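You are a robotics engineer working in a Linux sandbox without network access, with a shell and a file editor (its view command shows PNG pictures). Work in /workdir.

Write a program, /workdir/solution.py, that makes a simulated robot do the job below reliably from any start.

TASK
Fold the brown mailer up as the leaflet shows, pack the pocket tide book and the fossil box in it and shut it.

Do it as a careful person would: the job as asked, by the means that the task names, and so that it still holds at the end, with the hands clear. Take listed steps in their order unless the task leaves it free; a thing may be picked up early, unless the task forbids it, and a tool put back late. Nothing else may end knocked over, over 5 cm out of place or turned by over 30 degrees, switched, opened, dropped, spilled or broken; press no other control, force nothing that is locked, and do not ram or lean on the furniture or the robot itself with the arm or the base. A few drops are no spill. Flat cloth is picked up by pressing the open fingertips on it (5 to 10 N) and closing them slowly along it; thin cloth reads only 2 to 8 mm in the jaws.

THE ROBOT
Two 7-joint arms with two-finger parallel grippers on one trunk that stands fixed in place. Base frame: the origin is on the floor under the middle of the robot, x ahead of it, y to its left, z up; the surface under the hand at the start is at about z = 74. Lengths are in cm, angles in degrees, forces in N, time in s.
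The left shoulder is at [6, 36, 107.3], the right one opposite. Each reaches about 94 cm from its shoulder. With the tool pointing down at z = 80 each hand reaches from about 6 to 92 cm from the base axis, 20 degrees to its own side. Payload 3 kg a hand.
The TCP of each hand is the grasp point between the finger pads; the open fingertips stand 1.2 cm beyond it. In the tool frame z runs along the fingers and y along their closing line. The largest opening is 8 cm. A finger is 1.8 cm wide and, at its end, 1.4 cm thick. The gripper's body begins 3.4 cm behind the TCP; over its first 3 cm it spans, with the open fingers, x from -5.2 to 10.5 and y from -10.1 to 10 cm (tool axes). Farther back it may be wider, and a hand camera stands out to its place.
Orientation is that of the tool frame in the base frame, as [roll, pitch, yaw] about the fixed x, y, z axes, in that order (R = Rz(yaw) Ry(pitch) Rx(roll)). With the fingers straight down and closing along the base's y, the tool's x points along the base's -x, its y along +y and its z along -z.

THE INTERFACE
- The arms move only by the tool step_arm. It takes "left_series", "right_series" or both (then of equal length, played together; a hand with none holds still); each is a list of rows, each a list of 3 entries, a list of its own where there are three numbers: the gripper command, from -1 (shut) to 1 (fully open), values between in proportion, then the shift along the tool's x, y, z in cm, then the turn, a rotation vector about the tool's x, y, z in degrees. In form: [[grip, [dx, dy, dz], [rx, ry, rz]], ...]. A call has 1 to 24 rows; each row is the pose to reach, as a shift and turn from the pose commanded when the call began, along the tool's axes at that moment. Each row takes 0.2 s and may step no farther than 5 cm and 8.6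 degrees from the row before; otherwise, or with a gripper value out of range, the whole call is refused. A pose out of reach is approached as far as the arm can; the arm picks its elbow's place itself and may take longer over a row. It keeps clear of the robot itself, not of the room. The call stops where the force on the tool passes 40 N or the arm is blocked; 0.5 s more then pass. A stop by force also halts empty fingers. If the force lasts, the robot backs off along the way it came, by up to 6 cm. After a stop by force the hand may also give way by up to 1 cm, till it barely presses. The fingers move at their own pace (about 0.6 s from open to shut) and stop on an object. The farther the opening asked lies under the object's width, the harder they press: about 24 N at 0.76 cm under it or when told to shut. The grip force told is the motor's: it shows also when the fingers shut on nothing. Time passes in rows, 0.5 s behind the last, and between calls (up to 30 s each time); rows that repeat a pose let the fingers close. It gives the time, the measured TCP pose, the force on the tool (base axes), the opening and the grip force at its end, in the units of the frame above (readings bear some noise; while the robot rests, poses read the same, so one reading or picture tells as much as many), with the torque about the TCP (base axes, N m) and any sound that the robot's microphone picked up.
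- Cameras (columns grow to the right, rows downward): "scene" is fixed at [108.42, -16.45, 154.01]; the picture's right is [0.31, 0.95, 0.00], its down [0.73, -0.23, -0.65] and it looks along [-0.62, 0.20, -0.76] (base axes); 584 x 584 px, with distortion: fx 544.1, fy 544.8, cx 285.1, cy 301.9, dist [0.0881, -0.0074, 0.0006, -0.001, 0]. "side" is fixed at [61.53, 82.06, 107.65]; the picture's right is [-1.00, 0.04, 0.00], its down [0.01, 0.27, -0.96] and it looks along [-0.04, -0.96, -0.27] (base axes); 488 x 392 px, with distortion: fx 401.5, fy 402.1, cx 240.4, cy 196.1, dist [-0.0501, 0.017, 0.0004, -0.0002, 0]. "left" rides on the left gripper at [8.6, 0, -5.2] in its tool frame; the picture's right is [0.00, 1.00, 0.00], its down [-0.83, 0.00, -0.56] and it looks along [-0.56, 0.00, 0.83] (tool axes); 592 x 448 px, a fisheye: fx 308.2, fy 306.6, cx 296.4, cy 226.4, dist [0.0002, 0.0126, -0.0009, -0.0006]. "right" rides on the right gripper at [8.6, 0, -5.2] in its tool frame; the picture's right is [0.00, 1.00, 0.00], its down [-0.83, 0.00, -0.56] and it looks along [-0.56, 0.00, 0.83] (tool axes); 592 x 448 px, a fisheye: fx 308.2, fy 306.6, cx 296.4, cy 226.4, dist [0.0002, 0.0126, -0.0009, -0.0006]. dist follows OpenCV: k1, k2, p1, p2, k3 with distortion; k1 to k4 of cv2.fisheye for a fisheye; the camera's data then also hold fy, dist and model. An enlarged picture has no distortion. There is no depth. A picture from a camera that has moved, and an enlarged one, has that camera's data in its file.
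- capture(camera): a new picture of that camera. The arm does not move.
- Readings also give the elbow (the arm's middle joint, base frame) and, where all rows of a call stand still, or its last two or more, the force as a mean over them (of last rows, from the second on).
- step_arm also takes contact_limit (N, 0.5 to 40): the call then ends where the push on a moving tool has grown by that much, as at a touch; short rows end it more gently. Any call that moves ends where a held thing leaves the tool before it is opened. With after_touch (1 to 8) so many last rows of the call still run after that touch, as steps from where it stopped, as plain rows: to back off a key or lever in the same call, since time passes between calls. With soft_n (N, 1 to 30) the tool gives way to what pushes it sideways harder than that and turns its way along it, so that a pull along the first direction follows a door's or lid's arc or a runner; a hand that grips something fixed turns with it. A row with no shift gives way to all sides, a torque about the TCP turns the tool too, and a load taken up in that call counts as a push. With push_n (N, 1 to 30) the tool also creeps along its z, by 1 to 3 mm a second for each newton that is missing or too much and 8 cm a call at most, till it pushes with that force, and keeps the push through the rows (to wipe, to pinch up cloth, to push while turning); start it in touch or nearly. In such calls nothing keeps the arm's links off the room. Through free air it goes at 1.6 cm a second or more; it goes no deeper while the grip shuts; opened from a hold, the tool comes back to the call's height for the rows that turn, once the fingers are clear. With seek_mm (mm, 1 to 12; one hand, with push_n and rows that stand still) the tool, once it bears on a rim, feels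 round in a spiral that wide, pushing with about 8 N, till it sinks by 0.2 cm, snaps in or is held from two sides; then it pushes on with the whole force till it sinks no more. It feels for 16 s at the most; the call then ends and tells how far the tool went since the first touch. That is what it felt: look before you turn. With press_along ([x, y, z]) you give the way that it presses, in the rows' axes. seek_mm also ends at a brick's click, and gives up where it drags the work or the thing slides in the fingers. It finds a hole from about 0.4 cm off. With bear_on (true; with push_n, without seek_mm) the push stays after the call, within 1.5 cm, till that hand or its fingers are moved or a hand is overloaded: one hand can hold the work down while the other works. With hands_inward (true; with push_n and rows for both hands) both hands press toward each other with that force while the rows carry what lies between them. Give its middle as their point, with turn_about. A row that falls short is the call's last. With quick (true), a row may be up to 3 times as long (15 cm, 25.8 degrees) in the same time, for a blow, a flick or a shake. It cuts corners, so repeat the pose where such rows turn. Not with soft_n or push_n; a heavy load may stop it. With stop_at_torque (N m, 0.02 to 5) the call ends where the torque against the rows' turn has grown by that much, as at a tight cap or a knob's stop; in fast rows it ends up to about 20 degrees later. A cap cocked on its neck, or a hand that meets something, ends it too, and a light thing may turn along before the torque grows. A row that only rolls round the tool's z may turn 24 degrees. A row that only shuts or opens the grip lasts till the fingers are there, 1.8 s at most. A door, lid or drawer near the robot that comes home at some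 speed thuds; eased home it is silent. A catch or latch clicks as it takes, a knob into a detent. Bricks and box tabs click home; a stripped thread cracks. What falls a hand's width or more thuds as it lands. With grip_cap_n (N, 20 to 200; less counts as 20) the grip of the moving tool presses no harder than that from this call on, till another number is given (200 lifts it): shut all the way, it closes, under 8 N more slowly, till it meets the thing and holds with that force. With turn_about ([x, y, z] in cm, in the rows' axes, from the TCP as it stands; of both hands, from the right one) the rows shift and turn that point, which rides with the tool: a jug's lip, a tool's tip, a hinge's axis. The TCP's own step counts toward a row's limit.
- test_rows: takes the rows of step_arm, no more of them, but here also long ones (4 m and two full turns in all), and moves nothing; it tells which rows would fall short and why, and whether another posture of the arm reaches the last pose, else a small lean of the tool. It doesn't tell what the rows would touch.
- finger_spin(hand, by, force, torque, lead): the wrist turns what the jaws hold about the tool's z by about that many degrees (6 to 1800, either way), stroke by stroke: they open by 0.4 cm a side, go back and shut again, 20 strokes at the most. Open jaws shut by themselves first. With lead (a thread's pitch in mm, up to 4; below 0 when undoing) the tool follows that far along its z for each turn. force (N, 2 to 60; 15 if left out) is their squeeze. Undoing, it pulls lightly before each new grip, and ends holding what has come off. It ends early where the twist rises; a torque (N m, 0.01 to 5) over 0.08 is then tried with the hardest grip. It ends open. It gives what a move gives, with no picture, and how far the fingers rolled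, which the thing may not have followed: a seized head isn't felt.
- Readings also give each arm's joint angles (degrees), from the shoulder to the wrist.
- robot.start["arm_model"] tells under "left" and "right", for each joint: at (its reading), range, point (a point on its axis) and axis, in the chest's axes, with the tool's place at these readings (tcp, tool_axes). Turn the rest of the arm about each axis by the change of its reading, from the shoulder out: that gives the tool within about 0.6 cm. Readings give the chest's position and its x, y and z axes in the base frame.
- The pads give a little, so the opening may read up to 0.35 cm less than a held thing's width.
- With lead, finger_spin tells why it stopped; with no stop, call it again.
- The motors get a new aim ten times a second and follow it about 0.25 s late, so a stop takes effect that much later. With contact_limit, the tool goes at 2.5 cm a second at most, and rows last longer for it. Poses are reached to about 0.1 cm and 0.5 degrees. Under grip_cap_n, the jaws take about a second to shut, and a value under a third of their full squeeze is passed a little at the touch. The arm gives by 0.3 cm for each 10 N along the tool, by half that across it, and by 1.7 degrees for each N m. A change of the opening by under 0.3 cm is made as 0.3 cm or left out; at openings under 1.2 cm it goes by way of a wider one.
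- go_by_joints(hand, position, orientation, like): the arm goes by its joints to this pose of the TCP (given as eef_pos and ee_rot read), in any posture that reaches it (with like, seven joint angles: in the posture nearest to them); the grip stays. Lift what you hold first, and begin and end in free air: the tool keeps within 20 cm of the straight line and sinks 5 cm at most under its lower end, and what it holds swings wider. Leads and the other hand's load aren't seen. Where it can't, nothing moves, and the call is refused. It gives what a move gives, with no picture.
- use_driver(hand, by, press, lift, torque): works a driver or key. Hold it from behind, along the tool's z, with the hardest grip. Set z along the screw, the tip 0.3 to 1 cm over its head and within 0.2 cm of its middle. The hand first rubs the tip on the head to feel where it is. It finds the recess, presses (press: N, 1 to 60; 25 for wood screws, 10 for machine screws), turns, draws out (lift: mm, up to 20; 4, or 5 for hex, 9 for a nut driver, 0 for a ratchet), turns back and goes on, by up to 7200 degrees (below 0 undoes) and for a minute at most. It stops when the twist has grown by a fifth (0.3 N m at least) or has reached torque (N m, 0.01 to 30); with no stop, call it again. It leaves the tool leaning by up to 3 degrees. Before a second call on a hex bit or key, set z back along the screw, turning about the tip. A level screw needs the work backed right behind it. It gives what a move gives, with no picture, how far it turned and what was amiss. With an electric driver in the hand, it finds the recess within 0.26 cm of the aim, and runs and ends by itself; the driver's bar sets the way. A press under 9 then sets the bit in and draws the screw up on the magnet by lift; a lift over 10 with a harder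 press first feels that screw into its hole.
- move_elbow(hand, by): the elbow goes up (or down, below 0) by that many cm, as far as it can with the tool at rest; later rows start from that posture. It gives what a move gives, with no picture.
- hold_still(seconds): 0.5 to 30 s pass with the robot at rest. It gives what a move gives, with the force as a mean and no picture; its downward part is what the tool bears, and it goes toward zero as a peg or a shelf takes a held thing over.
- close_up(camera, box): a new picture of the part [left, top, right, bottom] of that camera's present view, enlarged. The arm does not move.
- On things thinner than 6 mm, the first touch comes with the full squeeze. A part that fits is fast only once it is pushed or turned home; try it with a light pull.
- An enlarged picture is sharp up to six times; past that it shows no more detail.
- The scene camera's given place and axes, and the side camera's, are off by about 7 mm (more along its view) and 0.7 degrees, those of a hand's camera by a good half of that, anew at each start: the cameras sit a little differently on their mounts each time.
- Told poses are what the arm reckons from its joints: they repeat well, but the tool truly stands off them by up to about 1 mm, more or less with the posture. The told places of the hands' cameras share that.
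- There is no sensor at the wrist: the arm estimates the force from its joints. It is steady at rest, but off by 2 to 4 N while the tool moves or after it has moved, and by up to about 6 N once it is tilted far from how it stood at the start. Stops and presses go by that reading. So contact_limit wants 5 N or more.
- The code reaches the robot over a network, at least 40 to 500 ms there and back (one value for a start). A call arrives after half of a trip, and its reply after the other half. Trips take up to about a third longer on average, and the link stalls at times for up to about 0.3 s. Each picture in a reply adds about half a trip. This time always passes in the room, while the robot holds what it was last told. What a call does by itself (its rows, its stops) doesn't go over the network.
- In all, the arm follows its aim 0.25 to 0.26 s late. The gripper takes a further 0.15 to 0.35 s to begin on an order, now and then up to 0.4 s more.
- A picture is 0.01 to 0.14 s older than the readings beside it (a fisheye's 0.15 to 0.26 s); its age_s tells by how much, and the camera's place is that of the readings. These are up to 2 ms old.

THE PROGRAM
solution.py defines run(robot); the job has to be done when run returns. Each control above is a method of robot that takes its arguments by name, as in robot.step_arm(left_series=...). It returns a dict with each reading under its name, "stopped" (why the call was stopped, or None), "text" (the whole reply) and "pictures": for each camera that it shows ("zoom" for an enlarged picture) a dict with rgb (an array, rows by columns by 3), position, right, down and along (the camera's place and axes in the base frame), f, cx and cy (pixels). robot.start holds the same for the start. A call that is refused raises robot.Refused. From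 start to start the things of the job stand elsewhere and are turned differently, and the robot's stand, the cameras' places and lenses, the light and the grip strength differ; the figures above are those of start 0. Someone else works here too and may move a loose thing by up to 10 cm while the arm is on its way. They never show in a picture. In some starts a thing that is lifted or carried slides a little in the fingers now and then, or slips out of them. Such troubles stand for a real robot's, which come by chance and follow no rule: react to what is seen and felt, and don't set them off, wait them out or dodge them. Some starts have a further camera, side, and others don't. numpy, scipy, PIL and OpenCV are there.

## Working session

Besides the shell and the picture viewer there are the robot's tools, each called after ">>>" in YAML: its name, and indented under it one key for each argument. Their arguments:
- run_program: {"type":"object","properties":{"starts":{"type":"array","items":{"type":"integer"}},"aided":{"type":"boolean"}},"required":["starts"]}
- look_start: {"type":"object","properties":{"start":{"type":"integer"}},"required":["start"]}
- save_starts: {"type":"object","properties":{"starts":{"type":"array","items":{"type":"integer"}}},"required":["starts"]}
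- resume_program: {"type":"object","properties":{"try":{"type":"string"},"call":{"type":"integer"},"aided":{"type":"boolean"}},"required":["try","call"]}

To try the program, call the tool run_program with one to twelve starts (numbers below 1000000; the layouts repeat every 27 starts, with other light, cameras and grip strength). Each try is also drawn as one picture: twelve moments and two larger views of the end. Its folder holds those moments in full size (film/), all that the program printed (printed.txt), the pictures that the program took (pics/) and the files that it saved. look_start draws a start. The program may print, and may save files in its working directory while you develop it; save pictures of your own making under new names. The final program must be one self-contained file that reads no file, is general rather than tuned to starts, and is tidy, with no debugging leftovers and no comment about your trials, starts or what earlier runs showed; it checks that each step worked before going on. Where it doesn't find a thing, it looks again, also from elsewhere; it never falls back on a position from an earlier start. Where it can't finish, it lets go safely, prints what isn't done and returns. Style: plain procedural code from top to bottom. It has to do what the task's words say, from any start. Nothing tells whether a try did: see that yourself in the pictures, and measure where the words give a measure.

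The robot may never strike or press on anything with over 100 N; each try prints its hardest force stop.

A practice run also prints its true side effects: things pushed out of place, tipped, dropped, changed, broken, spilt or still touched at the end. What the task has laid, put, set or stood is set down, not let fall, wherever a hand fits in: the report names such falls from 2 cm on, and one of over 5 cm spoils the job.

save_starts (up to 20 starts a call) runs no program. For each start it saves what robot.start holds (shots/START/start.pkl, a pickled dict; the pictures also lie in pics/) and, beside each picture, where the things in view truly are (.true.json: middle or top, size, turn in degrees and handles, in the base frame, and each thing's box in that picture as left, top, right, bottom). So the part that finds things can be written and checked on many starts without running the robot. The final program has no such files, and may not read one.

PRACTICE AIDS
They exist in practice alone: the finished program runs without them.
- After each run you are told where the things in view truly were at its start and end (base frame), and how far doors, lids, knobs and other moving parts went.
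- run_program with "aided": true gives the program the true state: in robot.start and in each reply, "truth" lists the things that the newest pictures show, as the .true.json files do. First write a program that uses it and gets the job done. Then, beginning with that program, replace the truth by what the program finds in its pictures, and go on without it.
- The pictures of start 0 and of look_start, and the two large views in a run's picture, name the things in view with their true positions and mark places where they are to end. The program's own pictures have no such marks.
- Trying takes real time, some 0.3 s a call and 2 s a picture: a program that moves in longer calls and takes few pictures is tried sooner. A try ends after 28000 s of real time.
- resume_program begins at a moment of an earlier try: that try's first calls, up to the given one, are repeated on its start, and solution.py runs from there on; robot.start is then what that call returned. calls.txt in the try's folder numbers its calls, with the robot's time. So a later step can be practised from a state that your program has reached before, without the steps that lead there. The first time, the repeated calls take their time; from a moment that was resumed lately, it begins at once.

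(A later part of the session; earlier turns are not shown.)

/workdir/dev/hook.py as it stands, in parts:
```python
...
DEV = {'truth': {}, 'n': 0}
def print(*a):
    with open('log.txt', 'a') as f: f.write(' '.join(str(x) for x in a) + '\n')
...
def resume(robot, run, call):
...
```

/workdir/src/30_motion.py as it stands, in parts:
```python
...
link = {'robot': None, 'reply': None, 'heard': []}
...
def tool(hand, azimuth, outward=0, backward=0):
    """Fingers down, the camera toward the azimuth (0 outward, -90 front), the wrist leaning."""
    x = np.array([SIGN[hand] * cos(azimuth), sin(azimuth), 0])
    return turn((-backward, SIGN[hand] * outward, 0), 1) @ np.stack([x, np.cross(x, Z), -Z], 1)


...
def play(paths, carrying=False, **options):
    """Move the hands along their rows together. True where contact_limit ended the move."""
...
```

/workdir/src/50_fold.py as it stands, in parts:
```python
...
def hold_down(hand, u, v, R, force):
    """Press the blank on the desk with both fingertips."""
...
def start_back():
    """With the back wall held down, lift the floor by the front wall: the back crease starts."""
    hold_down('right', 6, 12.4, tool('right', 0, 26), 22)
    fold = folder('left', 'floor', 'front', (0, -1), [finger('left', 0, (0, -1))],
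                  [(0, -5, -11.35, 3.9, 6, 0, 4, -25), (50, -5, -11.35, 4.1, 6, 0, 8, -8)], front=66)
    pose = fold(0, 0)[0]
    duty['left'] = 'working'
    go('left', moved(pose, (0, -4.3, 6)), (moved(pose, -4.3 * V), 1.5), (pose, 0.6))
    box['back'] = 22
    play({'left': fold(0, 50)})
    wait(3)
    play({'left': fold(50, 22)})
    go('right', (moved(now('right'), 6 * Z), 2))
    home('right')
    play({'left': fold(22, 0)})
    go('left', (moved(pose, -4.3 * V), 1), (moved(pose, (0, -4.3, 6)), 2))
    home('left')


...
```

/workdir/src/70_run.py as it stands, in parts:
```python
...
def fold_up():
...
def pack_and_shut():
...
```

```bash
cd /workdir && cat src/60_pack* src/70_run* && cat mk.sh pr.sh && cat dev/hook.py dev/main.py
```

```text
# ------------------------------------------------------------------ packing

# Where each of the goods was last seen: x, y, yaw and the height of what it lies on.
goods = {}


def note_goods(views):
    """Note roughly where the views show the goods."""
    for name in GOODS:
        votes = sum(has_colour(name, tones_at(view, box, GRID + 2.4 * Z)).astype(float) for view in views)
        votes = ndimage.gaussian_filter(votes * (desk['inside'] > 0), 4)
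        if votes.max() > 0.15:
            goods[name] = (*GRID.reshape(-1, 3)[votes.argmax(), :2], 0.0, BOARD_HEIGHT)


def goods_place(name):
    return to_work((np.array([*goods[name][:2], DESK]), np.eye(3), 8))[0]


def is_packed(name):
    return name in goods and (np.abs(goods_place(name)[:2]) < (6, 3.2)).all()


def over_goods(name, z, gap):
    """The pose over a thing, with the fingers across its width."""
    hand = GOODS[name][0]
    yaw = goods[name][2] - work['yaw']
    azimuth = ((yaw if hand == 'right' else 180 - yaw) + 135) % 180 - 135
    return at(goods_place(name) + z * Z, tool(hand, azimuth), gap)


def take_aim(name):
    """Hover over a thing till the hand's camera shows it right under the fingers."""
    hand = GOODS[name][0]
    for _ in range(5):
        if name in goods:
            duty[hand] = 'working'
            go(hand, over_goods(name, 14, 8))
            old, view = goods[name], photograph(hand)[0]
            new = spot_goods(name, view, old, 16, old[3])
            if new:
                goods[name] = spot_goods(name, view, new, 7, new[3]) or new
                if np.hypot(*np.subtract(new, old)[:2]) < 1.2 and abs(sin(new[2] - old[2])) < sin(10):
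                    return
                continue
            del goods[name]
            home(hand)
        note_goods(photograph(*HANDS))
        if name not in goods:
            note_goods(look_around())
    raise Setback(f'the {name} is not to be seen')


def pack(name):
    """Lay one of the goods into its half of the box."""
    hand, _, width = GOODS[name]
    s, R = SIGN[hand], tool(hand, -90)
    take_aim(name)
    if is_packed(name):
        return home(hand)
    z = goods[name][3] + 0.65
    go(hand, (over_goods(name, 4, 8), 2.5), (over_goods(name, z, 8), 1))
    grip(hand, 0)

    def inside(z, gap=0.0, inward=0.0):
        return at((s * (2.8 - inward), 0, z), R, gap)

    def check_grip():
        if abs(real(hand)[2] - width) > 0.6:
            raise Setback(f'the {name} is not in the fingers')

    check_grip()
    duty[hand] = 'carrying'
    go(hand, (over_goods(name, 4.5, 0), 1.5), (at((s * 25, -2, 4.5), R, 0), 3), carrying=True)
    look()
    go(hand, (at((s * 16, -2, 8.3), R, 0), 3), (moved(inside(8.3), -1.5 * V), 3), inside(8.3),
       (inside(2.4), 1), carrying=True)
    check_grip()
    go(hand, (inside(1.3), 0.2), carrying=True, contact_limit=6)
    z, gap = real(hand)[0][2] - 1.1, width + 0.7
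    go(hand, inside(z), *[inside(z, gap, 0.3)] * 3, (inside(z + 2, gap, 0.5), 0.7),
       (inside(9, gap, 0.5), 2), moved(inside(12, gap), -3 * V), moved(inside(12, 8), -3 * V))
    duty[hand] = 'working'
    goods[name] = spot_goods(name, photograph(hand)[0], (box['x'], box['y']), 14, 2 * HALF) or goods[name]
    home(hand)


# ------------------------------------------------------------------ shutting

def hold_side(hand):
    """Pinch the front end of a side wall, unless the hand does so already."""
    if duty[hand] == 'holding the side':
        return
    s, R = SIGN[hand], tool(hand, -90, 0, -18)

    def pose(z, gap):
        return at((s * 8.45, -3.6 - (z - 4) * 0.33, z), R, gap)

    duty[hand] = 'working'
    go(hand, moved(pose(8, 3), (s * 3, -2, 3)))
    confirm()
    go(hand, pose(8, 3), (pose(4, 3), 1.3))
    grip(hand, 0)
    go(hand, (moved(pose(4, 0), -0.3 * Z), 0.15))
    duty[hand] = 'holding the side'
    if not 0.6 < real(hand)[2] < 1.5:
        raise Setback('the fingers missed the side wall')
    look()


def fold_wing(hand):
    """Bend a wing of the lid far over, so that it springs back square to the lid."""
    s, name = SIGN[hand], hand + ' wing'
    let_go(hand)
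    hold_side(OTHER[hand])
    fold = folder(hand, name, name, (s, 0), [finger(hand, 0, (0, -1))],
                  [(angle, s * 12.58, 16.7, overlap, gap, 0, 75, 0) for angle, overlap, gap in (
                      (60, 1.3, 6), (90, 1.5, 5), (105, 1.3, 4.2), (120, 1.3, 3.7), (140, 1.3, 2.85),
                      (160, 1.3, 1.75), (175, 1.3, 0.8))])
    first, top = box[name], 166
    pose = fold(first, first)[0]
    duty[hand] = 'working'
    go(hand, moved(pose, (s * 7, 1.5, 5)), moved(pose, (s * 6, 1.5, 2)), (moved(pose, 1.5 * V), 1.5), (pose, 0.6))
    box[name] = 91
    play({hand: fold(first, top) + fold(top, top) * 6 + fold(top, 85)})
    go(hand, (moved(now(hand), s * 3 * U), 1.5), moved(now(hand), (s * 9, 0, 3)))
    home(hand)


def crease_tuck():
    """Pinch the tuck flap and start its crease."""
    hand = 'right'
    hold_side(OTHER[hand])

    def pose(angle, up, gap):
        Q, t = panel_frames({**box, 'tuck': angle})['tuck']
        return at(t + Q @ (3.2, 22.35 + up, HALF), Q @ turn(U, -90) @ tool(hand, 0), gap)

    first = box['tuck']
    duty[hand] = 'working'
    go(hand, moved(pose(first, 8, 4), 12 * U), pose(first, 8, 4), (pose(first, 2.2, 4), 1.5))
    grip(hand, 0)
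    play({hand: [pose(angle, 2.2, 0) for angle in (*np.linspace(first, 40, 12), 40, 40, 33, 26, 19)]})
    grip(hand, 4)
    go(hand, (pose(19, 7, 4), 2))
    box['tuck'] = 17
    home(hand)
    let_go(OTHER[hand])


def shut_lid():
    """Fold the tuck flap under, lead it and the wings into the box, and press the lid home."""
    hand, bend, arm = 'right', 112, 3.9
    let_go(OTHER[hand])
    front = finger(hand, 0, (0, -1))

    def point(panel, lid, tuck, v, z=0.0, back=90):
        return on_panel(panel, {**box, 'back': back, 'lid': lid, 'tuck': tuck}, (0, v, z))

    def on_edge(lid, tuck, back):
        across = front * (3.5 + np.interp(tuck, (20, 75), (0.7, 1.1)))
        return at(point('tuck', lid, tuck, 27.45, HALF, back) + HALF * Z, tool(hand, 0), 7, across)

    def astride(lid, tuck, loose=0.0):
        tip = point('tuck', lid, tuck, 22.35 + arm)
        span = point('lid', lid, tuck, 22.35 - arm) - tip
        gap = np.linalg.norm(span) + loose
        return at(tip, tool(hand, 0, 0, np.degrees(np.arctan2(-span[2], span[1]))), gap, front * gap / 2)

    def on_lid(lid, lean, gap):
        return at(point('lid', lid, 0, 22.35 - arm), tool(hand, 0, 0, lean), gap, -front * gap / 2)

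    first = np.array([box['lid'], box['tuck'], box['back']])
    pose = on_edge(*first)
    duty[hand] = 'working'
    go(hand, moved(pose, (10, 0, 5)), moved(pose, 4 * Z))
    confirm()
    box.update(lid=90, tuck=90)
    go(hand, (moved(pose, 0.6 * Z), 1.2), (pose, 0.3))
    play({hand: [on_edge(*angles) for angles in np.linspace(first, (8, 84, 90), 18)]})
    play({hand: [astride(*key) for key in np.linspace((10, 90, 1.5), (12, bend, 0), 8)]})
    play({hand: [astride(lid, bend) for lid in np.linspace(12, 69, 22)]})
    lean, gap = 21 - bend / 2, now(hand)[2]
    play({hand: [on_lid(*key) for key in np.linspace((69, lean, gap), (72, lean, gap + 2), 6)]})
    play({hand: [on_lid(*key) for key in np.linspace((72, lean, gap + 2), (90, 0, 8), 12)]})
    pose = now(hand)
    go(hand, (moved(pose, -0.8 * Z), 0.15))
    wait(10)
    go(hand, (moved(pose, 5 * Z), 0.6))
    home(hand)


# ------------------------------------------------------------------ the job

def back_off():
    """Take both hands off the work, from wherever they were stopped."""
    for hand in sorted(HANDS, key=lambda hand: duty[hand] != 'working'):
        if duty[hand] == 'looking':
            continue
        pose = (real(hand)[0], now(hand)[1], max(now(hand)[2], min(8, real(hand)[2] + 1.5)))
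        with suppress(Setback):
            go(hand, (pose, 0.5), pose, pose, (moved(pose, -7 * pose[1][:, 2]), 1.5))
        with suppress(Setback):
            home(hand)
        if duty[hand] != 'looking':
            go(hand, lookout(hand))
            duty[hand] = 'looking'


def achieve(what, done, loose, act, *args, tries=3):
    """Act, look, and try again if need be, till done() holds."""
    for _ in range(tries):
        if done():
            return
        try:
            act(*args)
        except Setback as setback:
            print(f'{what}: {setback}')
            back_off()
        look(*loose)
    if not done():
        raise Setback(f'could not {what}')


def fold_up():
    achieve("slide the blank over the desk's edge", lambda: lies_well(True), [], slide_blank, True, tries=10)
    achieve('raise the front wall', lambda: box['front'] > 32, ['front'], raise_front)
    achieve('slide the blank back', lambda: lies_well(False), [], slide_blank, False, tries=5)
    achieve('start the back crease', lambda: box['back'] > 14, ['back', 'front'], start_back)
    achieve('raise the back wall', lambda: box['back'] > 35, ['back'], raise_back)
    achieve('set the front wall upright', lambda: box['front'] > 78,
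            ['front', 'left front ear'], overbend_front)
    achieve('set the back wall upright', lambda: box['back'] > 78,
            ['back', 'left back ear'], overbend_back)
    for hand in HANDS:
        for end in ('back', 'front'):
            name = f'{hand} {end} ear'
            release(hand)
            look(name)
            achieve(f'fold the {name} in', lambda: box[name] > 75, [end, name], fold_ear, hand, end)
    release('left')
    look('back', 'front')
    for end in ('back', 'front'):
        achieve(f'right the {end} wall', lambda: box[end] > 84, [end], right_wall, end)
    for hand in HANDS:
        before = clicks()
        achieve(f'raise the {hand} side', lambda: box[hand + ' outer'] > 30, [hand + ' outer'], raise_side, hand)
        achieve(f'lock the {hand} side', lambda: clicks() > before and box[hand + ' outer'] > 85,
                [hand + ' outer', 'back'], roll_side, hand)


def pack_and_shut():
    for name in GOODS:
        achieve(f'pack the {name}', lambda: is_packed(name), [], pack, name, tries=5)
    for hand in HANDS:
        name = hand + ' wing'
        achieve(f'fold the {name}', lambda: box[name] > 84, [name], fold_wing, hand)
    achieve('crease the tuck flap', lambda: box['tuck'] > 10, ['tuck'], crease_tuck)
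    achieve('shut the lid', lambda: box['lid'] > 85, ['lid'], shut_lid)


def run(robot):
    link.update(robot=robot, reply=robot.start)
    aim.update({hand: reading(hand) for hand in HANDS})
    try:
        take_stock()
        fold_up()
        pack_and_shut()
        print('The mailer is folded, packed and shut.')
    except Setback as setback:
        print(f'The job is not done: {setback}.')
        back_off()
#!/bin/bash
# ./mk.sh [dev files...] : src/*.py followed by the named dev files
cd /workdir; cat src/*.py "${@/#/dev/}" > solution.py; python3 -m py_compile solution.py
#!/bin/bash
# ./pr.sh [n last runs] [width]
cd /workdir; for d in $(ls -d runs/* | sort -t/ -k2 -n | tail -${1:-1}); do echo "== $d"; cat $d/log.txt $d/printed.txt 2>/dev/null | cut -c1-${2:-230}; done


# ================================================================== development hooks
import pickle, time
np.set_printoptions(precision=2, suppress=True, linewidth=200)
DEV = {'truth': {}, 'n': 0}
def print(*a):
    with open('log.txt', 'a') as f: f.write(' '.join(str(x) for x in a) + '\n')
def short(n):
    n = n.replace('brown mailer ', '').replace(' wall', '').replace('lid wing', 'wing').replace(' flap', '')
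    return 'floor' if n == 'brown mailer' else n
class Spy:
    def __init__(s, robot): s.r = robot; s.start = robot.start; s.Refused = robot.Refused; s.calls = 0
    def __getattr__(s, k):
        def call(**kw):
            r = getattr(s.r, k)(**kw); s.calls += 1
            if k == 'capture':
                for t in r.get('truth') or []: DEV['truth'][t['name']] = dict(t, clock=link['reply']['clock'])
            if k == 'go_by_joints':
                h = kw['hand']; print(f'  gbj c{s.calls} {h[0]} dt{r["clock"]-link["reply"]["clock"]:.1f}', np.round(link['reply'][h + '_elbow']), np.round(r[h + '_elbow']), np.round(r[h + '_joint angles']), np.round(np.subtract(r[h + '_eef_pos'], kw['position']), 2))
            if k == 'step_arm':
                if 'left_joint angles' in r:
                    with open('joints.txt', 'a') as f: f.write(repr([s.calls] + [list(map(float, r[h + w])) for h in HANDS for w in ('_eef_pos', '_ee_rot', '_joint angles', '_wrist_force')]) + '\n')
                extra = [l for l in r['text'].split('\n') if not l.startswith(('left_', 'right_', 'clock', 'chest', 'left joints', 'right joints', 'stops so far'))]
                if extra: print(f'  !! c{s.calls}', ' '.join(extra)[:260])
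            return r
        return call
def rep(tag, hands='lr'):
    r = link['reply']; M = turn(Z, work['yaw'])
    print(f'{tag} t={r["clock"]:.0f} c{link["robot"].calls}', *[f'| {h[0]} lag{(real(h)[0]-now(h)[0]).round(2)} F{(np.array(r[h+"_wrist_force"])@M).round(0)} g{r[h+"_finger_gap"]}' for h in HANDS if h[0] in hands])
def true_state(since=None):
    st = {}
    for n, t in DEV['truth'].items():
        if since is not None and t['clock'] < since: continue
        if 'now' in t: st[short(n)] = t['now']
        if n == 'brown mailer':
            c = np.array(t['centre']) - turn(Z, t['yaw']) @ V * 5.65 * (1 - cos(t['tilt']))
            st.update(x=c[0], y=c[1], yaw=t['yaw'], floor=t['tilt'])
    return st
def keep(tag, views, **more):
    with open(f'v{DEV["n"]:03d}_{tag}.pkl', 'wb') as f:
        pickle.dump(dict(pics=[(v['hand'], {**v['picture'], 'rgb': cv2.imencode('.png', np.asarray(v['picture']['rgb']))[1]}) for v in views], box=dict(box), work=dict(work), truth=dict(DEV['truth']), **more), f)
    DEV['n'] += 1
def begin(robot):
    link['robot'] = Spy(robot); link['reply'] = robot.start
    if 'left_eef_pos' not in robot.start: wait(0.5)
    aim.update({h: reading(h) for h in HANDS})
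def snapshot():
    r = link['reply']
    with open('state.pkl', 'ab') as f:
        pickle.dump(dict(clock=r['clock'], pos={h: r[h + '_eef_pos'] for h in HANDS}, calls=link['robot'].calls, G={k: globals()[k] for k in ('box', 'work', 'aim', 'duty', 'desk', 'goods') if k in globals()}), f)
def mark(tag):
    snapshot(); print(f'MARK {tag} call {link["robot"].calls} t={link["reply"]["clock"]:.0f}')
def resume(robot, run, call):
    import glob
    begin(robot)
    with open(glob.glob(f'/workdir/runs/{run}*/state.pkl')[0], 'rb') as g:
        while 1:
            x = pickle.load(g)
            if x['calls'] == call: break
    for k, v in x['G'].items(): globals()[k].update(v)
    link['robot'].calls += call
    print('resumed', x['clock'], link['reply']['clock'], [np.round(np.array(x['pos'][h]) - link['reply'][h + '_eef_pos'], 2) for h in HANDS])
def truth_now(cam='scene'):
    link['robot'].capture(camera=cam); return true_state()
FIX = True
def abbr(k): return {'floor':'fl','front':'f','back':'b'}.get(k) or ''.join({'left':'L','right':'R','front':'f','back':'b','outer':'o','inner':'i','ear':'E','wing':'W','top':'t'}.get(w, w) for w in k.split())
_photograph, _look, _achieve, _take_stock, _take_aim, _run = photograph, look, achieve, take_stock, take_aim, run
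def photograph(*hands):
    DEV['views'] = _photograph(*hands); DEV['t'] = link['reply']['clock']; DEV.setdefault('all', []).extend(DEV['views']); return DEV['views']
def compare(tag, loose=()):
    T = true_state(DEV['t']); E = {k: (box[k] - T[k] + 180) % 360 - 180 for k in T if k in box}
    names = [n for g in loose for n in (g if isinstance(g, tuple) else (g,))]
    s = f"  [{DEV['n']-1} t{DEV['t']:.0f} {tag}] " + (f"({T['x']:.1f},{T['y']:.1f},{T['yaw']:.0f}) e({E['x']:.2f},{E['y']:.2f},{E['yaw']:.1f}) " if 'x' in T else '')
    s += ' '.join(f"{abbr(k)}={T[k]:.0f}({E[k]:+.0f})" for k in PANELS if k in E and (k in names or abs(E[k]) > 3.5))
    bad = [k for k in E if abs(E[k]) > (0.7 if k in 'xy' else 7)]
    print(s + f" q{agreement(DEV['views'], box)[1]:.2f}" + (' BAD' if bad else ''))
    if FIX and bad: box.update({k: T[k] for k in bad}); follow_mailer()
def look(*loose):
    before = dict(box)
    try: return _look(*loose)
    finally: keep('look', DEV['views'], before=before, loose=loose, since=DEV['t']); compare(''.join(v['hand'][0] for v in DEV['views']), loose)
def take_stock():
    _take_stock(); keep('cal', DEV['all']); compare('cal'); print('  mount', np.round([box[k] for h in HANDS for k in MOUNT[h]], 2), 'goal', best_place(True), best_place(False), {k: np.round(v[:2]) for k, v in goods.items()})
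def take_aim(name):
    n = len(DEV.setdefault('all', [])); _take_aim(name); keep('goods', DEV['all'][n:], name=name); t = DEV['truth'].get('pocket tide book' if name == 'tide book' else name)
    if t: print('  aim', name, np.round(goods[name], 1), 'err', np.round(np.subtract(goods[name][:2], t['centre'][:2]), 2), round((goods[name][2] - t['yaw'] + 90) % 180 - 90, 1))
def achieve(what, done, loose, act, *args, tries=3):
    def logged(*a):
        snapshot(); print(f'> {what} c{link["robot"].calls} t={link["reply"]["clock"]:.0f}'); act(*a)
    if what == DEV.get('stop'): snapshot(); print(f'STOP before {what} c{link["robot"].calls}'); raise SystemExit
    if DEV.get('from') not in (None, what): return
    DEV['from'] = None
    _achieve(what, done, loose, logged, *args, tries=tries)
def whole(robot, stop=None):
    begin(robot); DEV['stop'] = stop
    try: take_stock(); fold_up(); pack_and_shut(); print('DONE', link['reply']['clock'])
    except Setback as e:
        print('NOT DONE', e)
        with suppress(Setback): back_off()
    except SystemExit: pass
    except Exception:
        import traceback; print(traceback.format_exc()[-700:])
def run(robot): whole(robot)
def part(robot, first, stop=None, fn=None):
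    begin(robot); T = truth_now(); box.update({k: v for k, v in T.items() if k in box}); follow_mailer(); home(*HANDS)
    DEV.update({'from': first, 'stop': stop})
    try: (fn or fold_up)()
    except Setback as e: print('NOT DONE', e)
    except SystemExit: pass
def t_back(robot): part(robot, 'start the back crease', 'set the front wall upright')
```

```bash
cd /workdir && python3 - <<'E'
import re
p='src/50_fold.py'; s=open(p).read()
s=s.replace("hold_down('right', 6, 12.4, tool('right', 0, 26), 22)","hold_down('right', 6, 12.8, tool('right', 0, 26), 22)")
s=s.replace("[(0, -5, -11.35, 3.9, 6, 0, 4, -25), (50, -5, -11.35, 4.1, 6, 0, 8, -8)], front=66)","[(0, -5, -11.35, 3.7, 6, 0, 4, -25), (50, -5, -11.35, 3.8, 6, 0, 8, -8)], front=66)")
s=s.replace("play({'left': fold(0, 50)})","play({'left': fold(0, 48)})").replace("play({'left': fold(50, 22)})","play({'left': fold(48, 22)})")
open(p,'w').write(s)
E
cat >> dev/main.py <<'E'
def cont(robot, run, call, first, stop=None):
    resume(robot, run, call); DEV.update({'from': first, 'stop': stop})
    try: fold_up(); pack_and_shut(); print('DONE', link['reply']['clock'])
    except Setback as e:
        print('NOT DONE', e)
    except SystemExit: pass
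    except Exception:
        import traceback; print(traceback.format_exc()[-700:])
E
./mk.sh hook.py main.py; ls runs | tail -5; ./pr.sh 2 200
```

```text
061_start1
062_start0
062_start7
063_start0
063_start7
== runs/063_start0
  gbj c15 l dt4.8 [  7.  37. 140.] [ 18.  62. 123.] [-81.  63. 105. 141. -54.  65. -32.] [ 0.04 -0.    0.01]
  gbj c16 r dt4.6 [  7. -37. 140.] [ 18. -62. 123.] [-81.  63. 105. 141. -54.  65. -32.] [-0.   -0.03  0.01]
  [0 t29 cal] (49.6,3.9,-98) e(-0.02,-0.01,-0.3)  q0.98
  mount [ 0.09  0.27  0.3  -0.25  0.09  0.03  0.14 -0.06 -0.18  0.03 -0.05  0.19] goal [ 40.   0. -90.] [ 50.   2. -90.] {'tide book': array([64., 28.]), 'fossil box': array([ 56., -26.])}
> slide the blank over the desk's edge c20 t=34
  gbj c27 l dt1.7 [ 11.  67. 117.] [ 11.  67. 117.] [-94.  79. 117. 162. -56.  73. -22.] [-0.02  0.01  0.05]
  [1 t60 lr] (42.2,0.7,-91) e(-0.11,0.07,-0.0)  q0.99
> slide the blank over the desk's edge c33 t=60
  [2 t80 lr] (40.4,0.1,-90) e(-0.05,0.05,0.1)  q0.99
> raise the front wall c44 t=80
  [3 t84 l] (40.4,0.1,-90) e(-0.06,0.07,0.1)  q0.99
  [4 t109 lr] (40.5,0.1,-90) e(-0.08,0.04,-0.1) f=47(-0) q0.99
> slide the blank back c57 t=109
  gbj c63 l dt1.3 [ 16.  66. 115.] [ 14.  65. 120.] [-90.  71. 110. 151. -56.  69. -29.] [-0.03  0.04 -0.03]
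  [5 t134 lr] (47.7,1.6,-93) e(-0.09,0.02,-0.4)  q1.00
> start the back crease c69 t=134
  [6 t139 l] (47.7,1.6,-93) e(-0.07,0.02,-0.4)  q0.99
  [7 t165 lr] (46.6,1.9,-92) e(-0.03,0.06,-0.1) f=36(-2) q1.00
> start the back crease c84 t=165
  [8 t170 l] (46.6,1.9,-92) e(-0.04,0.06,-0.1)  q1.00
  gbj c97 l dt7.7 [  6.  57. 133.] [ 12.  65. 120.] [-93.  72. 112. 154. -55.  70. -31.] [-0.01  0.01  0.  ]
  [9 t208 lr] (47.4,1.5,-94) e(-0.12,0.10,-0.3) f=36(-0) q0.99
> start the back crease c100 t=208
  [10 t212 l] (47.4,1.5,-94) e(-0.10,0.08,-0.3)  q1.00
  [11 t240 lr] (48.2,1.2,-96) e(-0.12,0.04,-0.2) f=36(-1) q0.99
NOT DONE could not start the back crease
== runs/063_start7
  gbj c15 l dt4.7 [  6.  36. 140.] [ 18.  62. 123.] [-81.  63. 105. 141. -54.  65. -32.] [-0.03  0.09  0.  ]
  gbj c16 r dt4.4 [  7. -37. 140.] [ 18. -62. 123.] [-81.  63. 105. 141. -54.  65. -32.] [ 0.03 -0.04  0.02]
  [0 t30 cal] (58.2,11.3,-84) e(0.01,-0.01,0.0)  q0.91
  mount [-0.18 -0.19  0.16  0.03  0.3   0.35  0.25  0.12  0.55  0.04 -0.03  0.1 ] goal [ 49.5   2.  -92. ] [ 51.5   4.  -92. ] {'tide book': array([70., 42.]), 'fossil box': array([ 60., -21.])}
> slide the blank over the desk's edge c20 t=35
  [1 t59 lr] (51.6,3.3,-91) e(-0.02,-0.02,0.3)  q0.99
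> slide the blank over the desk's edge c32 t=59
  [2 t78 lr] (50.0,2.2,-91) e(0.01,-0.01,-0.5)  q0.99
> raise the front wall c43 t=78
  [3 t82 l] (50.0,2.2,-91) e(0.02,-0.00,-0.6)  q0.99
  [4 t107 lr] (50.1,2.2,-92) e(0.07,-0.00,-0.1) f=46(+0) q1.00
> slide the blank back c56 t=107
  [5 t126 lr] (51.3,3.8,-92) e(0.01,0.04,-0.0)  q1.00
> start the back crease c67 t=126
  [6 t130 l] (51.3,3.8,-92) e(0.05,-0.01,-0.2)  q0.99
  [7 t157 lr] (50.2,4.1,-91) e(0.09,0.01,0.0) f=35(-3) q0.99
> start the back crease c82 t=157
  [8 t162 l] (50.2,4.1,-91) e(0.07,-0.04,0.0)  q1.00
  [9 t189 lr] (51.0,3.8,-93) e(-0.01,0.05,0.4) f=35(+0) q0.99
> start the back crease c97 t=189
  [10 t194 l] (51.0,3.8,-93) e(0.01,-0.00,0.2)  q0.99
  [11 t222 lr] (51.7,3.5,-94) e(0.01,-0.01,-0.3) f=35(-0) q1.00
NOT DONE could not start the back crease
```

>>> run_program:
  starts: [0,7]
  aided: true

```text
start 0: the program ran to its end; ended at 499 s after 220 calls; force stops 0; side effects: none; picture: runs/064_start0/film.png
truly, at the start (base frame, cm): brown mailer middle [49.6, 3.9, 74.1], turned -98.0 degrees; pocket tide book middle [64.6, 28.4, 75.6], turned 113.0 degrees; brown mailer inside top [50.0, 3.8, 74.3], turned -98.0 degrees; fossil box middle [55.1, -28.9, 75.6], turned -147.0 degrees; brown mailer left inner wall middle [52.2, 22.0, 74.1], turned to 0.0 degrees (shut 90.0, open 0.0); brown mailer left wall top middle [51.7, 18.8, 74.1], turned to 0.0 degrees (shut 90.0, open 0.0); brown mailer left outer wall middle [51.3, 15.5, 74.1], turned to -0.0 degrees (shut 90.0, open 0.0); brown mailer left back ear middle [59.5, 13.5, 74.1], turned to 0.0 degrees (shut 90.0, open 0.0); loan board middle [64.6, 28.4, 74.4], turned 29.0 degrees; brown mailer left front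 ear middle [42.8, 15.9, 74.1], turned to -0.0 degrees (shut 90.0, open 0.0); brown mailer left lid wing middle [67.9, 11.1, 74.1], turned to 0.0 degrees (shut 90.0, open 0.0); brown mailer right back ear middle [56.4, -8.2, 74.1], turned to 0.0 degrees (shut 90.0, open 0.0); brown mailer back wall middle [58.1, 2.6, 74.1], turned to -0.0 degrees (shut 90.0, open 0.0); brown mailer right lid wing middle [65.1, -8.4, 74.1], turned to 0.0 degrees (shut 90.0, open 0.0); brown mailer right inner wall middle [46.9, -14.3, 74.1], turned to 0.0 degrees (shut 90.0, open 0.0); brown mailer right wall top middle [47.4, -11.1, 74.1], turned to 0.0 degrees (shut 90.0, open 0.0)
truly, at the end (base frame, cm): brown mailer middle [50.0, 1.7, 74.2], turned -94.0 degrees; pocket tide book middle [64.6, 28.4, 75.6], turned 113.0 degrees; brown mailer inside top [50.4, 1.7, 74.3], turned -94.0 degrees; fossil box middle [55.1, -28.9, 75.6], turned -147.0 degrees; brown mailer right lid wing middle [58.7, -8.8, 85.0], turned to -1.1 degrees (shut 90.0, open 0.0); brown mailer left lid wing middle [60.6, 10.8, 84.8], turned to -14.0 degrees (shut 90.0, open 0.0); brown mailer right front ear middle [42.4, -8.7, 76.7], turned to -12.9 degrees (shut 90.0, open 0.0); brown mailer left front ear middle [46.7, 10.3, 77.5], turned to 93.9 degrees (shut 90.0, open 0.0); brown mailer right inner wall middle [48.7, -16.5, 74.2], turned to 0.4 degrees (shut 90.0, open 0.0); brown mailer left inner wall middle [51.3, 20.0, 74.1], turned to 0.3 degrees (shut 90.0, open 0.0); brown mailer right wall top middle [49.0, -13.3, 74.2], turned to -0.2 degrees (shut 90.0, open 0.0); brown mailer right back ear middle [53.6, -6.9, 77.6], turned to 92.1 degrees (shut 90.0, open 0.0); brown mailer left wall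 top middle [51.0, 16.8, 74.2], turned to -0.3 degrees (shut 90.0, open 0.0); brown mailer left back ear middle [54.8, 9.9, 77.6], turned to 90.2 degrees (shut 90.0, open 0.0); brown mailer tuck flap middle [62.0, 0.9, 92.5], turned to 0.8 degrees (shut 90.0, open 0.0); brown mailer right outer wall middle [49.2, -10.0, 74.2], turned to 0.0 degrees (shut 90.0, open 0.0)
truly, parts that move: brown mailer left inner wall turns from 90 (shut) to 0 (open) degrees: 0 at the start, 0 to 1.3 on the way, 0.3 at the end; brown mailer left wall top turns from 90 (shut) to 0 (open) degrees: 0 at the start, -0.4 to 1.2 on the way, -0.3 at the end; brown mailer left outer wall turns from 90 (shut) to 0 (open) degrees: -0 at the start, -8.5 to 1.2 on the way, 0 at the end; brown mailer left back ear turns from 90 (shut) to 0 (open) degrees: 0 at the start, -55.7 to 165.4 on the way, 90.2 at the end; brown mailer left front ear turns from 90 (shut) to 0 (open) degrees: -0 at the start, -27.8 to 172 on the way, 93.9 at the end; brown mailer left lid wing turns from 90 (shut) to 0 (open) degrees: 0 at the start, -14.1 to 0 on the way, -14 at the end; brown mailer right back ear turns from 90 (shut) to 0 (open) degrees: 0 at the start, -55.7 to 168.7 on the way, 92.1 at the end; brown mailer back wall turns from 90 (shut) to 0 (open) degrees: -0 at the start, -0 to 155.3 on the way, 71.3 at the end

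start 7: the program ran to its end; ended at 1082 s after 531 calls; force stops 3, the hardest at 54 N; side effects: none; picture: runs/064_start7/film.png
truly, at the start (base frame, cm): brown mailer middle [58.2, 11.3, 74.1], turned -84.0 degrees; pocket tide book middle [69.9, 43.0, 75.6], turned -30.0 degrees; brown mailer inside top [58.6, 11.3, 74.3], turned -84.0 degrees; fossil box middle [61.7, -22.6, 75.6], turned -144.0 degrees; loan board middle [61.7, -22.6, 74.4], turned 119.0 degrees; brown mailer right inner wall middle [60.1, -6.9, 74.1], turned to 0.0 degrees (shut 90.0, open 0.0); brown mailer left inner wall middle [56.3, 29.5, 74.1], turned to 0.0 degrees (shut 90.0, open 0.0); brown mailer right wall top middle [59.8, -3.7, 74.1], turned to 0.0 degrees (shut 90.0, open 0.0); brown mailer left wall top middle [56.6, 26.3, 74.1], turned to 0.0 degrees (shut 90.0, open 0.0); brown mailer right outer wall middle [59.5, -0.4, 74.1], turned to -0.0 degrees (shut 90.0, open 0.0); brown mailer left front ear middle [48.6, 21.3, 74.1], turned to -0.0 degrees (shut 90.0, open 0.0); brown mailer left outer wall middle [57.0, 23.0, 74.1], turned to -0.0 degrees (shut 90.0, open 0.0); brown mailer right back ear middle [67.8, 1.3, 74.1], turned to 0.0 degrees (shut 90.0, open 0.0); brown mailer right front ear middle [50.9, -0.5, 74.1], turned to -0.0 degrees (shut 90.0, open 0.0); loan board middle [69.9, 43.0, 74.4], turned -114.0 degrees; brown mailer left back ear middle [65.5, 23.1, 74.1], turned to 0.0 degrees (shut 90.0, open 0.0)
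truly, at the end (base frame, cm): brown mailer middle [49.5, 2.9, 74.1], turned -93.0 degrees; pocket tide book middle [51.0, 5.3, 75.1], turned -3.0 degrees; brown mailer inside top [49.9, 2.9, 74.3], turned -93.0 degrees; fossil box middle [51.2, -0.4, 75.1], turned 177.0 degrees; brown mailer left lid wing middle [49.6, 10.6, 81.5], turned to 92.0 degrees (shut 90.0, open 0.0); brown mailer right lid wing middle [48.9, -4.6, 81.5], turned to 92.5 degrees (shut 90.0, open 0.0); brown mailer left wall top middle [49.9, 11.4, 80.1], turned to 83.0 degrees (shut 90.0, open 0.0); brown mailer right wall top middle [49.1, -5.6, 80.1], turned to 80.9 degrees (shut 90.0, open 0.0); brown mailer tuck flap middle [43.8, 3.2, 85.2], turned to 63.1 degrees (shut 90.0, open 0.0); brown mailer left outer wall middle [49.9, 11.8, 77.1], turned to 89.6 degrees (shut 90.0, open 0.0); brown mailer left front ear middle [46.8, 11.6, 76.9], turned to 89.5 degrees (shut 90.0, open 0.0); brown mailer left inner wall middle [49.9, 11.1, 77.2], turned to 96.3 degrees (shut 90.0, open 0.0); brown mailer right front ear middle [46.0, -5.4, 76.9], turned to 89.5 degrees (shut 90.0, open 0.0); brown mailer lid middle [50.6, 2.9, 83.2], turned to 53.4 degrees (shut 90.0, open 0.0); brown mailer right outer wall middle [49.1, -5.9, 77.1], turned to 89.6 degrees (shut 90.0, open 0.0); brown mailer right inner wall middle [49.1, -5.2, 77.3], turned to 98.3 degrees (shut 90.0, open 0.0)
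truly, parts that move: brown mailer right inner wall turns from 90 (shut) to 0 (open) degrees: 0 at the start, 0 to 108.7 on the way, 98.3 at the end; brown mailer left inner wall turns from 90 (shut) to 0 (open) degrees: 0 at the start, 0 to 111.2 on the way, 96.3 at the end; brown mailer right wall top turns from 90 (shut) to 0 (open) degrees: 0 at the start, -0.5 to 98.8 on the way, 80.9 at the end; brown mailer left wall top turns from 90 (shut) to 0 (open) degrees: 0 at the start, -0.4 to 98.9 on the way, 83 at the end; brown mailer right outer wall turns from 90 (shut) to 0 (open) degrees: -0 at the start, -0.5 to 90.5 on the way, 89.6 at the end; brown mailer left front ear turns from 90 (shut) to 0 (open) degrees: -0 at the start, -27.8 to 169.8 on the way, 89.5 at the end; brown mailer left outer wall turns from 90 (shut) to 0 (open) degrees: -0 at the start, -0 to 90.5 on the way, 89.6 at the end; brown mailer right back ear turns from 90 (shut) to 0 (open) degrees: 0 at the start, -37.6 to 172 on the way, 89.5 at the end
```

```bash
cd /workdir && ./pr.sh 2 220
```

```text
== runs/064_start0
  gbj c15 l dt4.8 [  7.  37. 140.] [ 18.  62. 123.] [-81.  63. 105. 141. -54.  65. -32.] [ 0.   -0.    0.01]
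  gbj c16 r dt5.3 [  7. -37. 140.] [ 18. -62. 124.] [-81.  63. 105. 141. -54.  65. -32.] [-0.01  0.02  0.  ]
  [0 t31 cal] (49.6,3.9,-98) e(-0.02,0.01,-0.2)  q0.98
  mount [ 0.09  0.27  0.28 -0.23  0.09  0.01  0.11 -0.04 -0.16  0.02 -0.05  0.21] goal [ 40.   0. -90.] [ 50.   2. -90.] {'tide book': array([64., 28.]), 'fossil box': array([ 56., -26.])}
> slide the blank over the desk's edge c20 t=36
  gbj c27 l dt1.0 [ 11.  67. 117.] [ 11.  67. 117.] [-94.  79. 116. 162. -56.  73. -22.] [-0.01 -0.06 -0.02]
  [1 t61 lr] (41.8,0.7,-90) e(-0.12,0.03,0.1)  q0.99
> slide the blank over the desk's edge c33 t=61
  gbj c39 l dt1.0 [ 12.  67. 116.] [ 12.  67. 116.] [-94.  81. 117. 164. -57.  75. -19.] [ 0.   -0.03  0.  ]
  [2 t81 lr] (40.3,0.0,-90) e(-0.05,0.07,0.2)  q0.99
> raise the front wall c45 t=81
  [3 t86 l] (40.3,0.0,-90) e(-0.05,0.08,0.1)  q0.98
  [4 t111 lr] (40.4,0.0,-90) e(-0.05,0.06,-0.1) f=47(-0) q0.99
> slide the blank back c58 t=111
  gbj c64 l dt1.3 [ 16.  66. 115.] [ 14.  65. 121.] [-90.  70. 111. 151. -56.  69. -29.] [-0.02  0.01 -0.01]
  [5 t135 lr] (45.5,1.2,-94) e(-0.01,0.09,-0.1)  q1.00
> slide the blank back c70 t=135
  [6 t156 lr] (49.0,1.8,-92) e(-0.08,-0.02,0.2)  q1.00
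> start the back crease c81 t=156
  [7 t160 l] (49.0,1.8,-92) e(-0.06,0.01,0.2)  q1.00
  [8 t192 lr] (49.6,1.9,-93) e(-0.00,0.08,-0.5) f=47(-1) q0.99
> raise the back wall c97 t=192
  [9 t198 l] (49.6,1.9,-93) e(0.01,0.07,-0.5)  q0.98
  [10 t225 lr] (49.6,1.9,-93) e(0.02,0.06,-0.5)  q0.84
> set the front wall upright c110 t=225
  [11 t229 l] (49.6,1.9,-93) e(0.02,0.05,-0.5)  q0.84
  [12 t235 l] (49.7,1.9,-93) e(-0.06,0.04,-0.5)  q0.81
  [13 t270 l] (50.1,1.9,-94) e(-0.13,0.13,-0.5) f=88(+15) LfE=-13(-4) q0.77 BAD
> set the back wall upright c127 t=270
  [14 t308 l] (50.0,1.9,-94) e(-0.10,-0.02,-0.1) f=83(+4) b=94(+1) RbE=-30(+7) q0.79
  [15 t310 l] (50.0,1.9,-94) e(-0.09,-0.01,-0.1) RbE=-30(+7) q0.81
> fold the left back ear in c141 t=310
  [16 t337 l] (49.8,1.8,-94) e(-0.04,-0.07,0.4) b=76(+0) LbE=90(-2) LW=-14(+14) RbE=-30(+7) q0.86 BAD
  [17 t339 l] (49.8,1.8,-94) e(-0.06,-0.05,0.4) RbE=-30(+7) q0.87
> fold the left front ear in c151 t=339
  [18 t371 l] (49.9,1.8,-94) e(-0.17,-0.01,0.1) f=76(+1) LfE=94(-1) RbE=-29(+6) q0.87
  [19 t376 lr] (49.8,1.8,-94) e(-0.05,0.07,0.2)  q0.87
> fold the right back ear in c165 t=376
  [20 t380 r] (49.8,1.8,-94) e(-0.03,0.23,0.2)  q0.85
  [21 t387 r] (49.8,1.8,-94) e(-0.03,0.24,0.2)  q0.82
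  [22 t413 r] (49.9,1.8,-94) e(-0.17,0.24,0.2) b=71(-1) RbE=92(-1) q0.87
  [23 t415 r] (49.9,1.8,-94) e(-0.17,0.27,0.2)  q0.87
> fold the right front ear in c181 t=415
  !! c183 right hand out of reach, approached as far as the arm can: row 5 (row 5: joint 3, 7 at its end (1 is at the shoulder); short by 0.7 cm and 8.0 degrees)
fold the right front ear in: a pose is out of reach
  [24 t435 lr] (49.9,1.8,-94) e(-0.10,0.08,0.1) RfE=-13(-1) q0.90
> fold the right front ear in c190 t=435
  [25 t440 r] (49.9,1.8,-94) e(-0.10,0.20,0.1)  q0.90
  [26 t446 r] (49.9,1.8,-94) e(-0.07,0.19,0.2)  q0.88
  !! c198 right hand out of reach, approached as far as the arm can: row 4 (row 4: joint 3, 7 at its end (1 is at the shoulder); short by 0.3 cm and 3.0 degrees)
fold the right front ear in: a pose is out of reach
  [27 t466 lr] (50.0,1.8,-94) e(-0.14,0.03,0.0) RfE=-13(-1) q0.90
> fold the right front ear in c205 t=466
  [28 t471 r] (50.0,1.8,-94) e(-0.13,0.12,0.1)  q0.88
  [29 t477 r] (50.0,1.7,-94) e(-0.14,0.23,0.1)  q0.86
  !! c213 right hand out of reach, approached as far as the arm can: row 5 (row 5: joint 3, 7 at its end (1 is at the shoulder); short by 0.7 cm and 7.0 degrees)
fold the right front ear in: a pose is out of reach
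  [30 t498 lr] (50.0,1.7,-94) e(-0.11,0.13,0.1) RfE=-13(-1) q0.91
NOT DONE could not fold the right front ear in
== runs/064_start7
  gbj c15 l dt4.7 [  7.  36. 140.] [ 18.  62. 123.] [-81.  63. 105. 141. -54.  65. -32.] [-0.04  0.02 -0.01]
  gbj c16 r dt4.4 [  7. -37. 140.] [ 18. -62. 123.] [-81.  63. 105. 141. -54.  66. -32.] [-0.   -0.08  0.02]
  [0 t30 cal] (58.2,11.3,-84) e(0.01,-0.01,0.1)  q0.91
  mount [-0.19 -0.22  0.15  0.06  0.28  0.42  0.22  0.16  0.53 -0.   -0.05  0.13] goal [ 50.   2. -92.] [ 51.5   4.  -92. ] {'tide book': array([70., 42.]), 'fossil box': array([ 60., -21.])}
> slide the blank over the desk's edge c20 t=34
  [1 t58 lr] (51.9,3.1,-90) e(-0.08,0.03,-0.1)  q0.99
> slide the blank over the desk's edge c32 t=58
  [2 t77 lr] (50.6,2.2,-91) e(0.02,0.07,-0.4)  q0.99
> raise the front wall c43 t=77
  [3 t82 l] (50.6,2.2,-91) e(0.02,0.07,-0.4)  q0.99
  [4 t106 lr] (50.7,2.3,-92) e(0.07,0.04,0.2) f=46(+0) q0.99
> start the back crease c56 t=106
  [5 t111 l] (50.7,2.3,-92) e(0.10,-0.05,0.1)  q0.99
  [6 t141 lr] (51.5,2.5,-94) e(0.07,-0.02,0.4) f=46(-0) q0.99
> raise the back wall c72 t=141
  [7 t147 l] (51.5,2.5,-94) e(0.06,-0.07,0.3)  q0.98
  [8 t173 lr] (51.5,2.5,-94) e(0.09,0.01,0.4)  q0.97
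> set the front wall upright c85 t=173
  [9 t177 l] (51.5,2.5,-94) e(0.06,-0.07,0.3)  q0.97
  [10 t183 l] (51.5,2.5,-94) e(0.05,-0.07,0.2)  q0.97
  [11 t218 l] (52.0,2.5,-95) e(0.03,-0.11,0.1) f=88(+11) LfE=-13(-1) q0.90 BAD
> set the back wall upright c102 t=218
  [12 t255 l] (51.9,2.5,-95) e(0.00,-0.11,0.4) b=90(+2) RbE=-18(-5) q0.85
  [13 t257 l] (51.9,2.5,-94) e(-0.01,-0.11,-0.6) RbE=-18(-5) q0.83
> fold the left back ear in c116 t=257
  [14 t283 l] (51.9,2.5,-94) e(-0.07,-0.18,-0.6) b=72(+1) LbE=90(-4) RbE=-18(-4) q0.85
  [15 t285 l] (51.9,2.5,-94) e(-0.09,-0.16,-0.6) LbE=90(-4) q0.86
> fold the left front ear in c126 t=285
  [16 t316 l] (51.9,2.5,-94) e(-0.13,-0.14,-0.7) f=80(+1) LfE=93(-1) q0.84
  [17 t321 lr] (51.7,2.5,-94) e(0.06,-0.09,-0.4)  q0.88
> fold the right back ear in c140 t=321
  [18 t326 r] (51.7,2.5,-94) e(0.09,0.18,-0.3)  q0.93
  [19 t332 r] (51.8,2.5,-94) e(0.05,0.20,-0.3)  q0.89
  [20 t359 r] (51.8,2.5,-94) e(0.05,0.15,-0.4) b=67(+0) RbE=94(-3) q0.90
  [21 t361 r] (51.8,2.5,-94) e(0.05,0.16,-0.4) RfE=-13(-2) q0.89
> fold the right front ear in c156 t=361
  [22 t391 r] (51.8,2.4,-94) e(-0.00,0.25,-0.1) f=74(+2) RfE=94(-2) q0.90
  [23 t397 lr] (51.8,2.5,-94) e(-0.01,0.01,-0.3)  q0.92
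> right the back wall c170 t=397
  [24 t404 r] (51.8,2.5,-94) e(0.02,0.18,-0.2)  q0.93
  gbj c178 l dt4.0 [  4.  34. 140.] [ 14.  62. 126.] [-91.  59. 108. 145. -47.  63. -43.] [-0.03  0.04 -0.02]
  [25 t421 lr] (52.1,2.5,-95) e(0.02,0.04,-0.3)  q0.91
> right the front wall c181 t=421
  [26 t428 r] (52.1,2.5,-95) e(0.05,0.20,-0.3)  q0.90
  [27 t441 lr] (51.9,2.6,-95) e(-0.00,0.02,0.4)  q0.84
> raise the left side c191 t=441
  [28 t445 l] (51.9,2.6,-95) e(-0.02,-0.08,0.5) f=89(+7) q0.82
  [29 t454 l] (51.7,2.7,-95) e(0.04,-0.13,0.5) f=90(+8) q0.84 BAD
  gbj c208 l dt3.8 [  3.  29. 139.] [ 14.  62. 126.] [-90.  59. 108. 145. -47.  63. -44.] [0.03 0.   0.04]
  [30 t484 l] (51.7,2.6,-95) e(0.04,0.02,0.4) Lo=46(+0) q0.86
> lock the left side c210 t=484
  !! c218 stopped in row 3 (left hand): the held thing left the tool; the commanded pose is now the measured one
  !! c221 heard: click, click
  [31 t530 lr] (51.7,2.6,-95) e(0.04,-0.00,0.4) Lo=90(+0) q0.87
> raise the right side c233 t=530
  [32 t534 r] (51.7,2.6,-95) e(0.12,0.22,0.2)  q0.93
  [33 t541 r] (51.7,2.7,-95) e(0.14,0.16,0.3) f=90(+1) q0.88
  gbj c250 r dt5.2 [  1. -33. 140.] [ 21. -63. 117.] [-76.  76. 108. 146. -64.  74. -14.] [-0.04  0.01  0.02]
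  [34 t572 r] (51.7,2.6,-95) e(0.17,0.15,-0.0)  q0.87
> raise the right side c252 t=572
  [35 t597 r] (51.7,2.4,-95) e(0.14,0.18,0.4) Ro=47(-0) q0.83
> lock the right side c262 t=597
  !! c273 heard: click, click
  !! c274 stopped in row 2 (right hand): the force on the tool passed its limit at 41 N (the readings are from after the stop); the commanded pose is now the measured one
lock the right side: stopped in row 2 (right hand): the force on the tool passed its limit at 41 N (the readings are from after the stop); the commanded pose is now the measured one
  [36 t638 lr] (51.9,2.5,-95) e(0.02,0.01,0.5) Ro=90(+3) RfE=90(+4) q0.86
> pack the tide book c281 t=638
  aim tide book [ 69.8  43.  -30.6   0.8] err [-0.11 -0.  ] -0.6
  [38 t657 r] (51.9,2.5,-95) e(0.06,0.20,0.4)  q0.93
  !! c294 stopped in row 6 (left hand): the force on the tool changed by as much as was asked; the commanded pose now lies on the row's line, as far along as the tool got
  [39 t674 lr] (51.9,2.8,-95) e(-0.00,-0.07,0.5) RfE=90(+4) q0.87
> pack the fossil box c301 t=674
  aim fossil box [ 60.  -22.8  36.9   0.8] err [-0.15  0.05] -0.1
  [41 t692 l] (51.9,2.8,-95) e(-0.01,-0.15,0.6) Ro=90(+4) RfE=90(+4) RbE=90(+6) q0.85
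  !! c314 stopped in row 5 (right hand): the force on the tool changed by as much as was asked; the commanded pose now lies on the row's line, as far along as the tool got
  [42 t708 lr] (51.9,2.7,-95) e(-0.01,-0.09,0.7) Rt=80(+4) RfE=90(+4) q0.86
> pack the fossil box c321 t=708
pack the fossil box: the fossil box is not to be seen
  [43 t870 lr] (51.9,2.7,-95) e(-0.04,-0.04,0.7) Rt=80(+4) RfE=90(+4) q0.86
> fold the left wing c439 t=870
  [44 t875 l] (51.9,2.7,-95) e(-0.03,-0.10,0.8) Ro=90(+4) Rt=80(+4) RfE=90(+4) RbE=90(+6) q0.83
  [45 t882 l] (51.8,2.6,-94) e(0.02,-0.14,0.1) Ro=90(+4) Rt=81(+4) RfE=90(+4) RbE=90(+5) q0.75
  [46 t906 l] (51.8,2.6,-94) e(-0.04,-0.10,0.1) Ro=90(+4) RfE=90(+4) RbE=90(+5) q0.76
> fold the right wing c455 t=906
  [47 t920 r] (51.8,2.6,-94) e(0.08,0.23,-0.2) Rt=81(+4) RfE=90(+4) q0.90
  [48 t927 r] (51.9,2.8,-94) e(0.06,0.23,-0.4) Rt=81(+4) RfE=90(+4) q0.81
  gbj c474 r dt2.3 [  9. -48. 137.] [ 21. -63. 117.] [-76.  76. 107. 146. -64.  73. -14.] [-0.02 -0.   -0.06]
  [49 t954 r] (52.0,2.9,-94) e(0.07,0.14,-0.0) Rt=81(+4) RfE=90(+4) q0.77
> crease the tuck flap c476 t=954
  [50 t978 lr] (52.1,2.9,-94) e(-0.05,-0.01,0.3) tuck=16(-1) Rt=81(+4) RfE=90(+4) q0.90
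> shut the lid c489 t=978
  [51 t983 l] (52.1,2.9,-94) e(-0.05,-0.06,0.6) Rt=81(+4) RbE=90(+5) RW=93(+4) q0.87
  [52 t1024 lr] (47.6,2.9,-93) e(0.07,-0.05,-0.6) lid=52(-1) tuck=70(+19) Rt=81(+4) RfE=90(+4) RW=93(+4) q0.88 BAD
> shut the lid c505 t=1024
  [53 t1029 l] (47.6,2.9,-93) e(0.12,-0.13,-0.1) Rt=81(+4) RfE=90(+5) RW=93(+4) q0.94
  !! c513 stopped in row 4 (right hand): the force on the tool passed its limit at 54 N (the readings are from after the stop); the commanded pose is now the measured one
shut the lid: stopped in row 4 (right hand): the force on the tool passed its limit at 54 N (the readings are from after the stop); the commanded pose is now the measured one
  [54 t1053 lr] (48.6,3.0,-93) e(-0.05,-0.01,-0.3) lid=53(-0) tuck=64(+26) Rt=81(+4) RfE=90(+5) RW=93(+4) q0.87 BAD
> shut the lid c518 t=1053
  [55 t1057 l] (48.6,3.0,-93) e(0.01,-0.12,0.0) Rt=81(+4) RfE=90(+5) RW=93(+4) q0.96
  !! c526 stopped in row 4 (right hand): the force on the tool passed its limit at 50 N (the readings are from after the stop); the commanded pose is now the measured one
shut the lid: stopped in row 4 (right hand): the force on the tool passed its limit at 50 N (the readings are from after the stop); the commanded pose is now the measured one
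  [56 t1081 lr] (49.5,2.9,-93) e(-0.02,0.04,0.1) lid=53(-1) tuck=63(+27) Rt=81(+4) RfE=90(+5) RW=92(+4) q0.88 BAD
NOT DONE could not shut the lid
```

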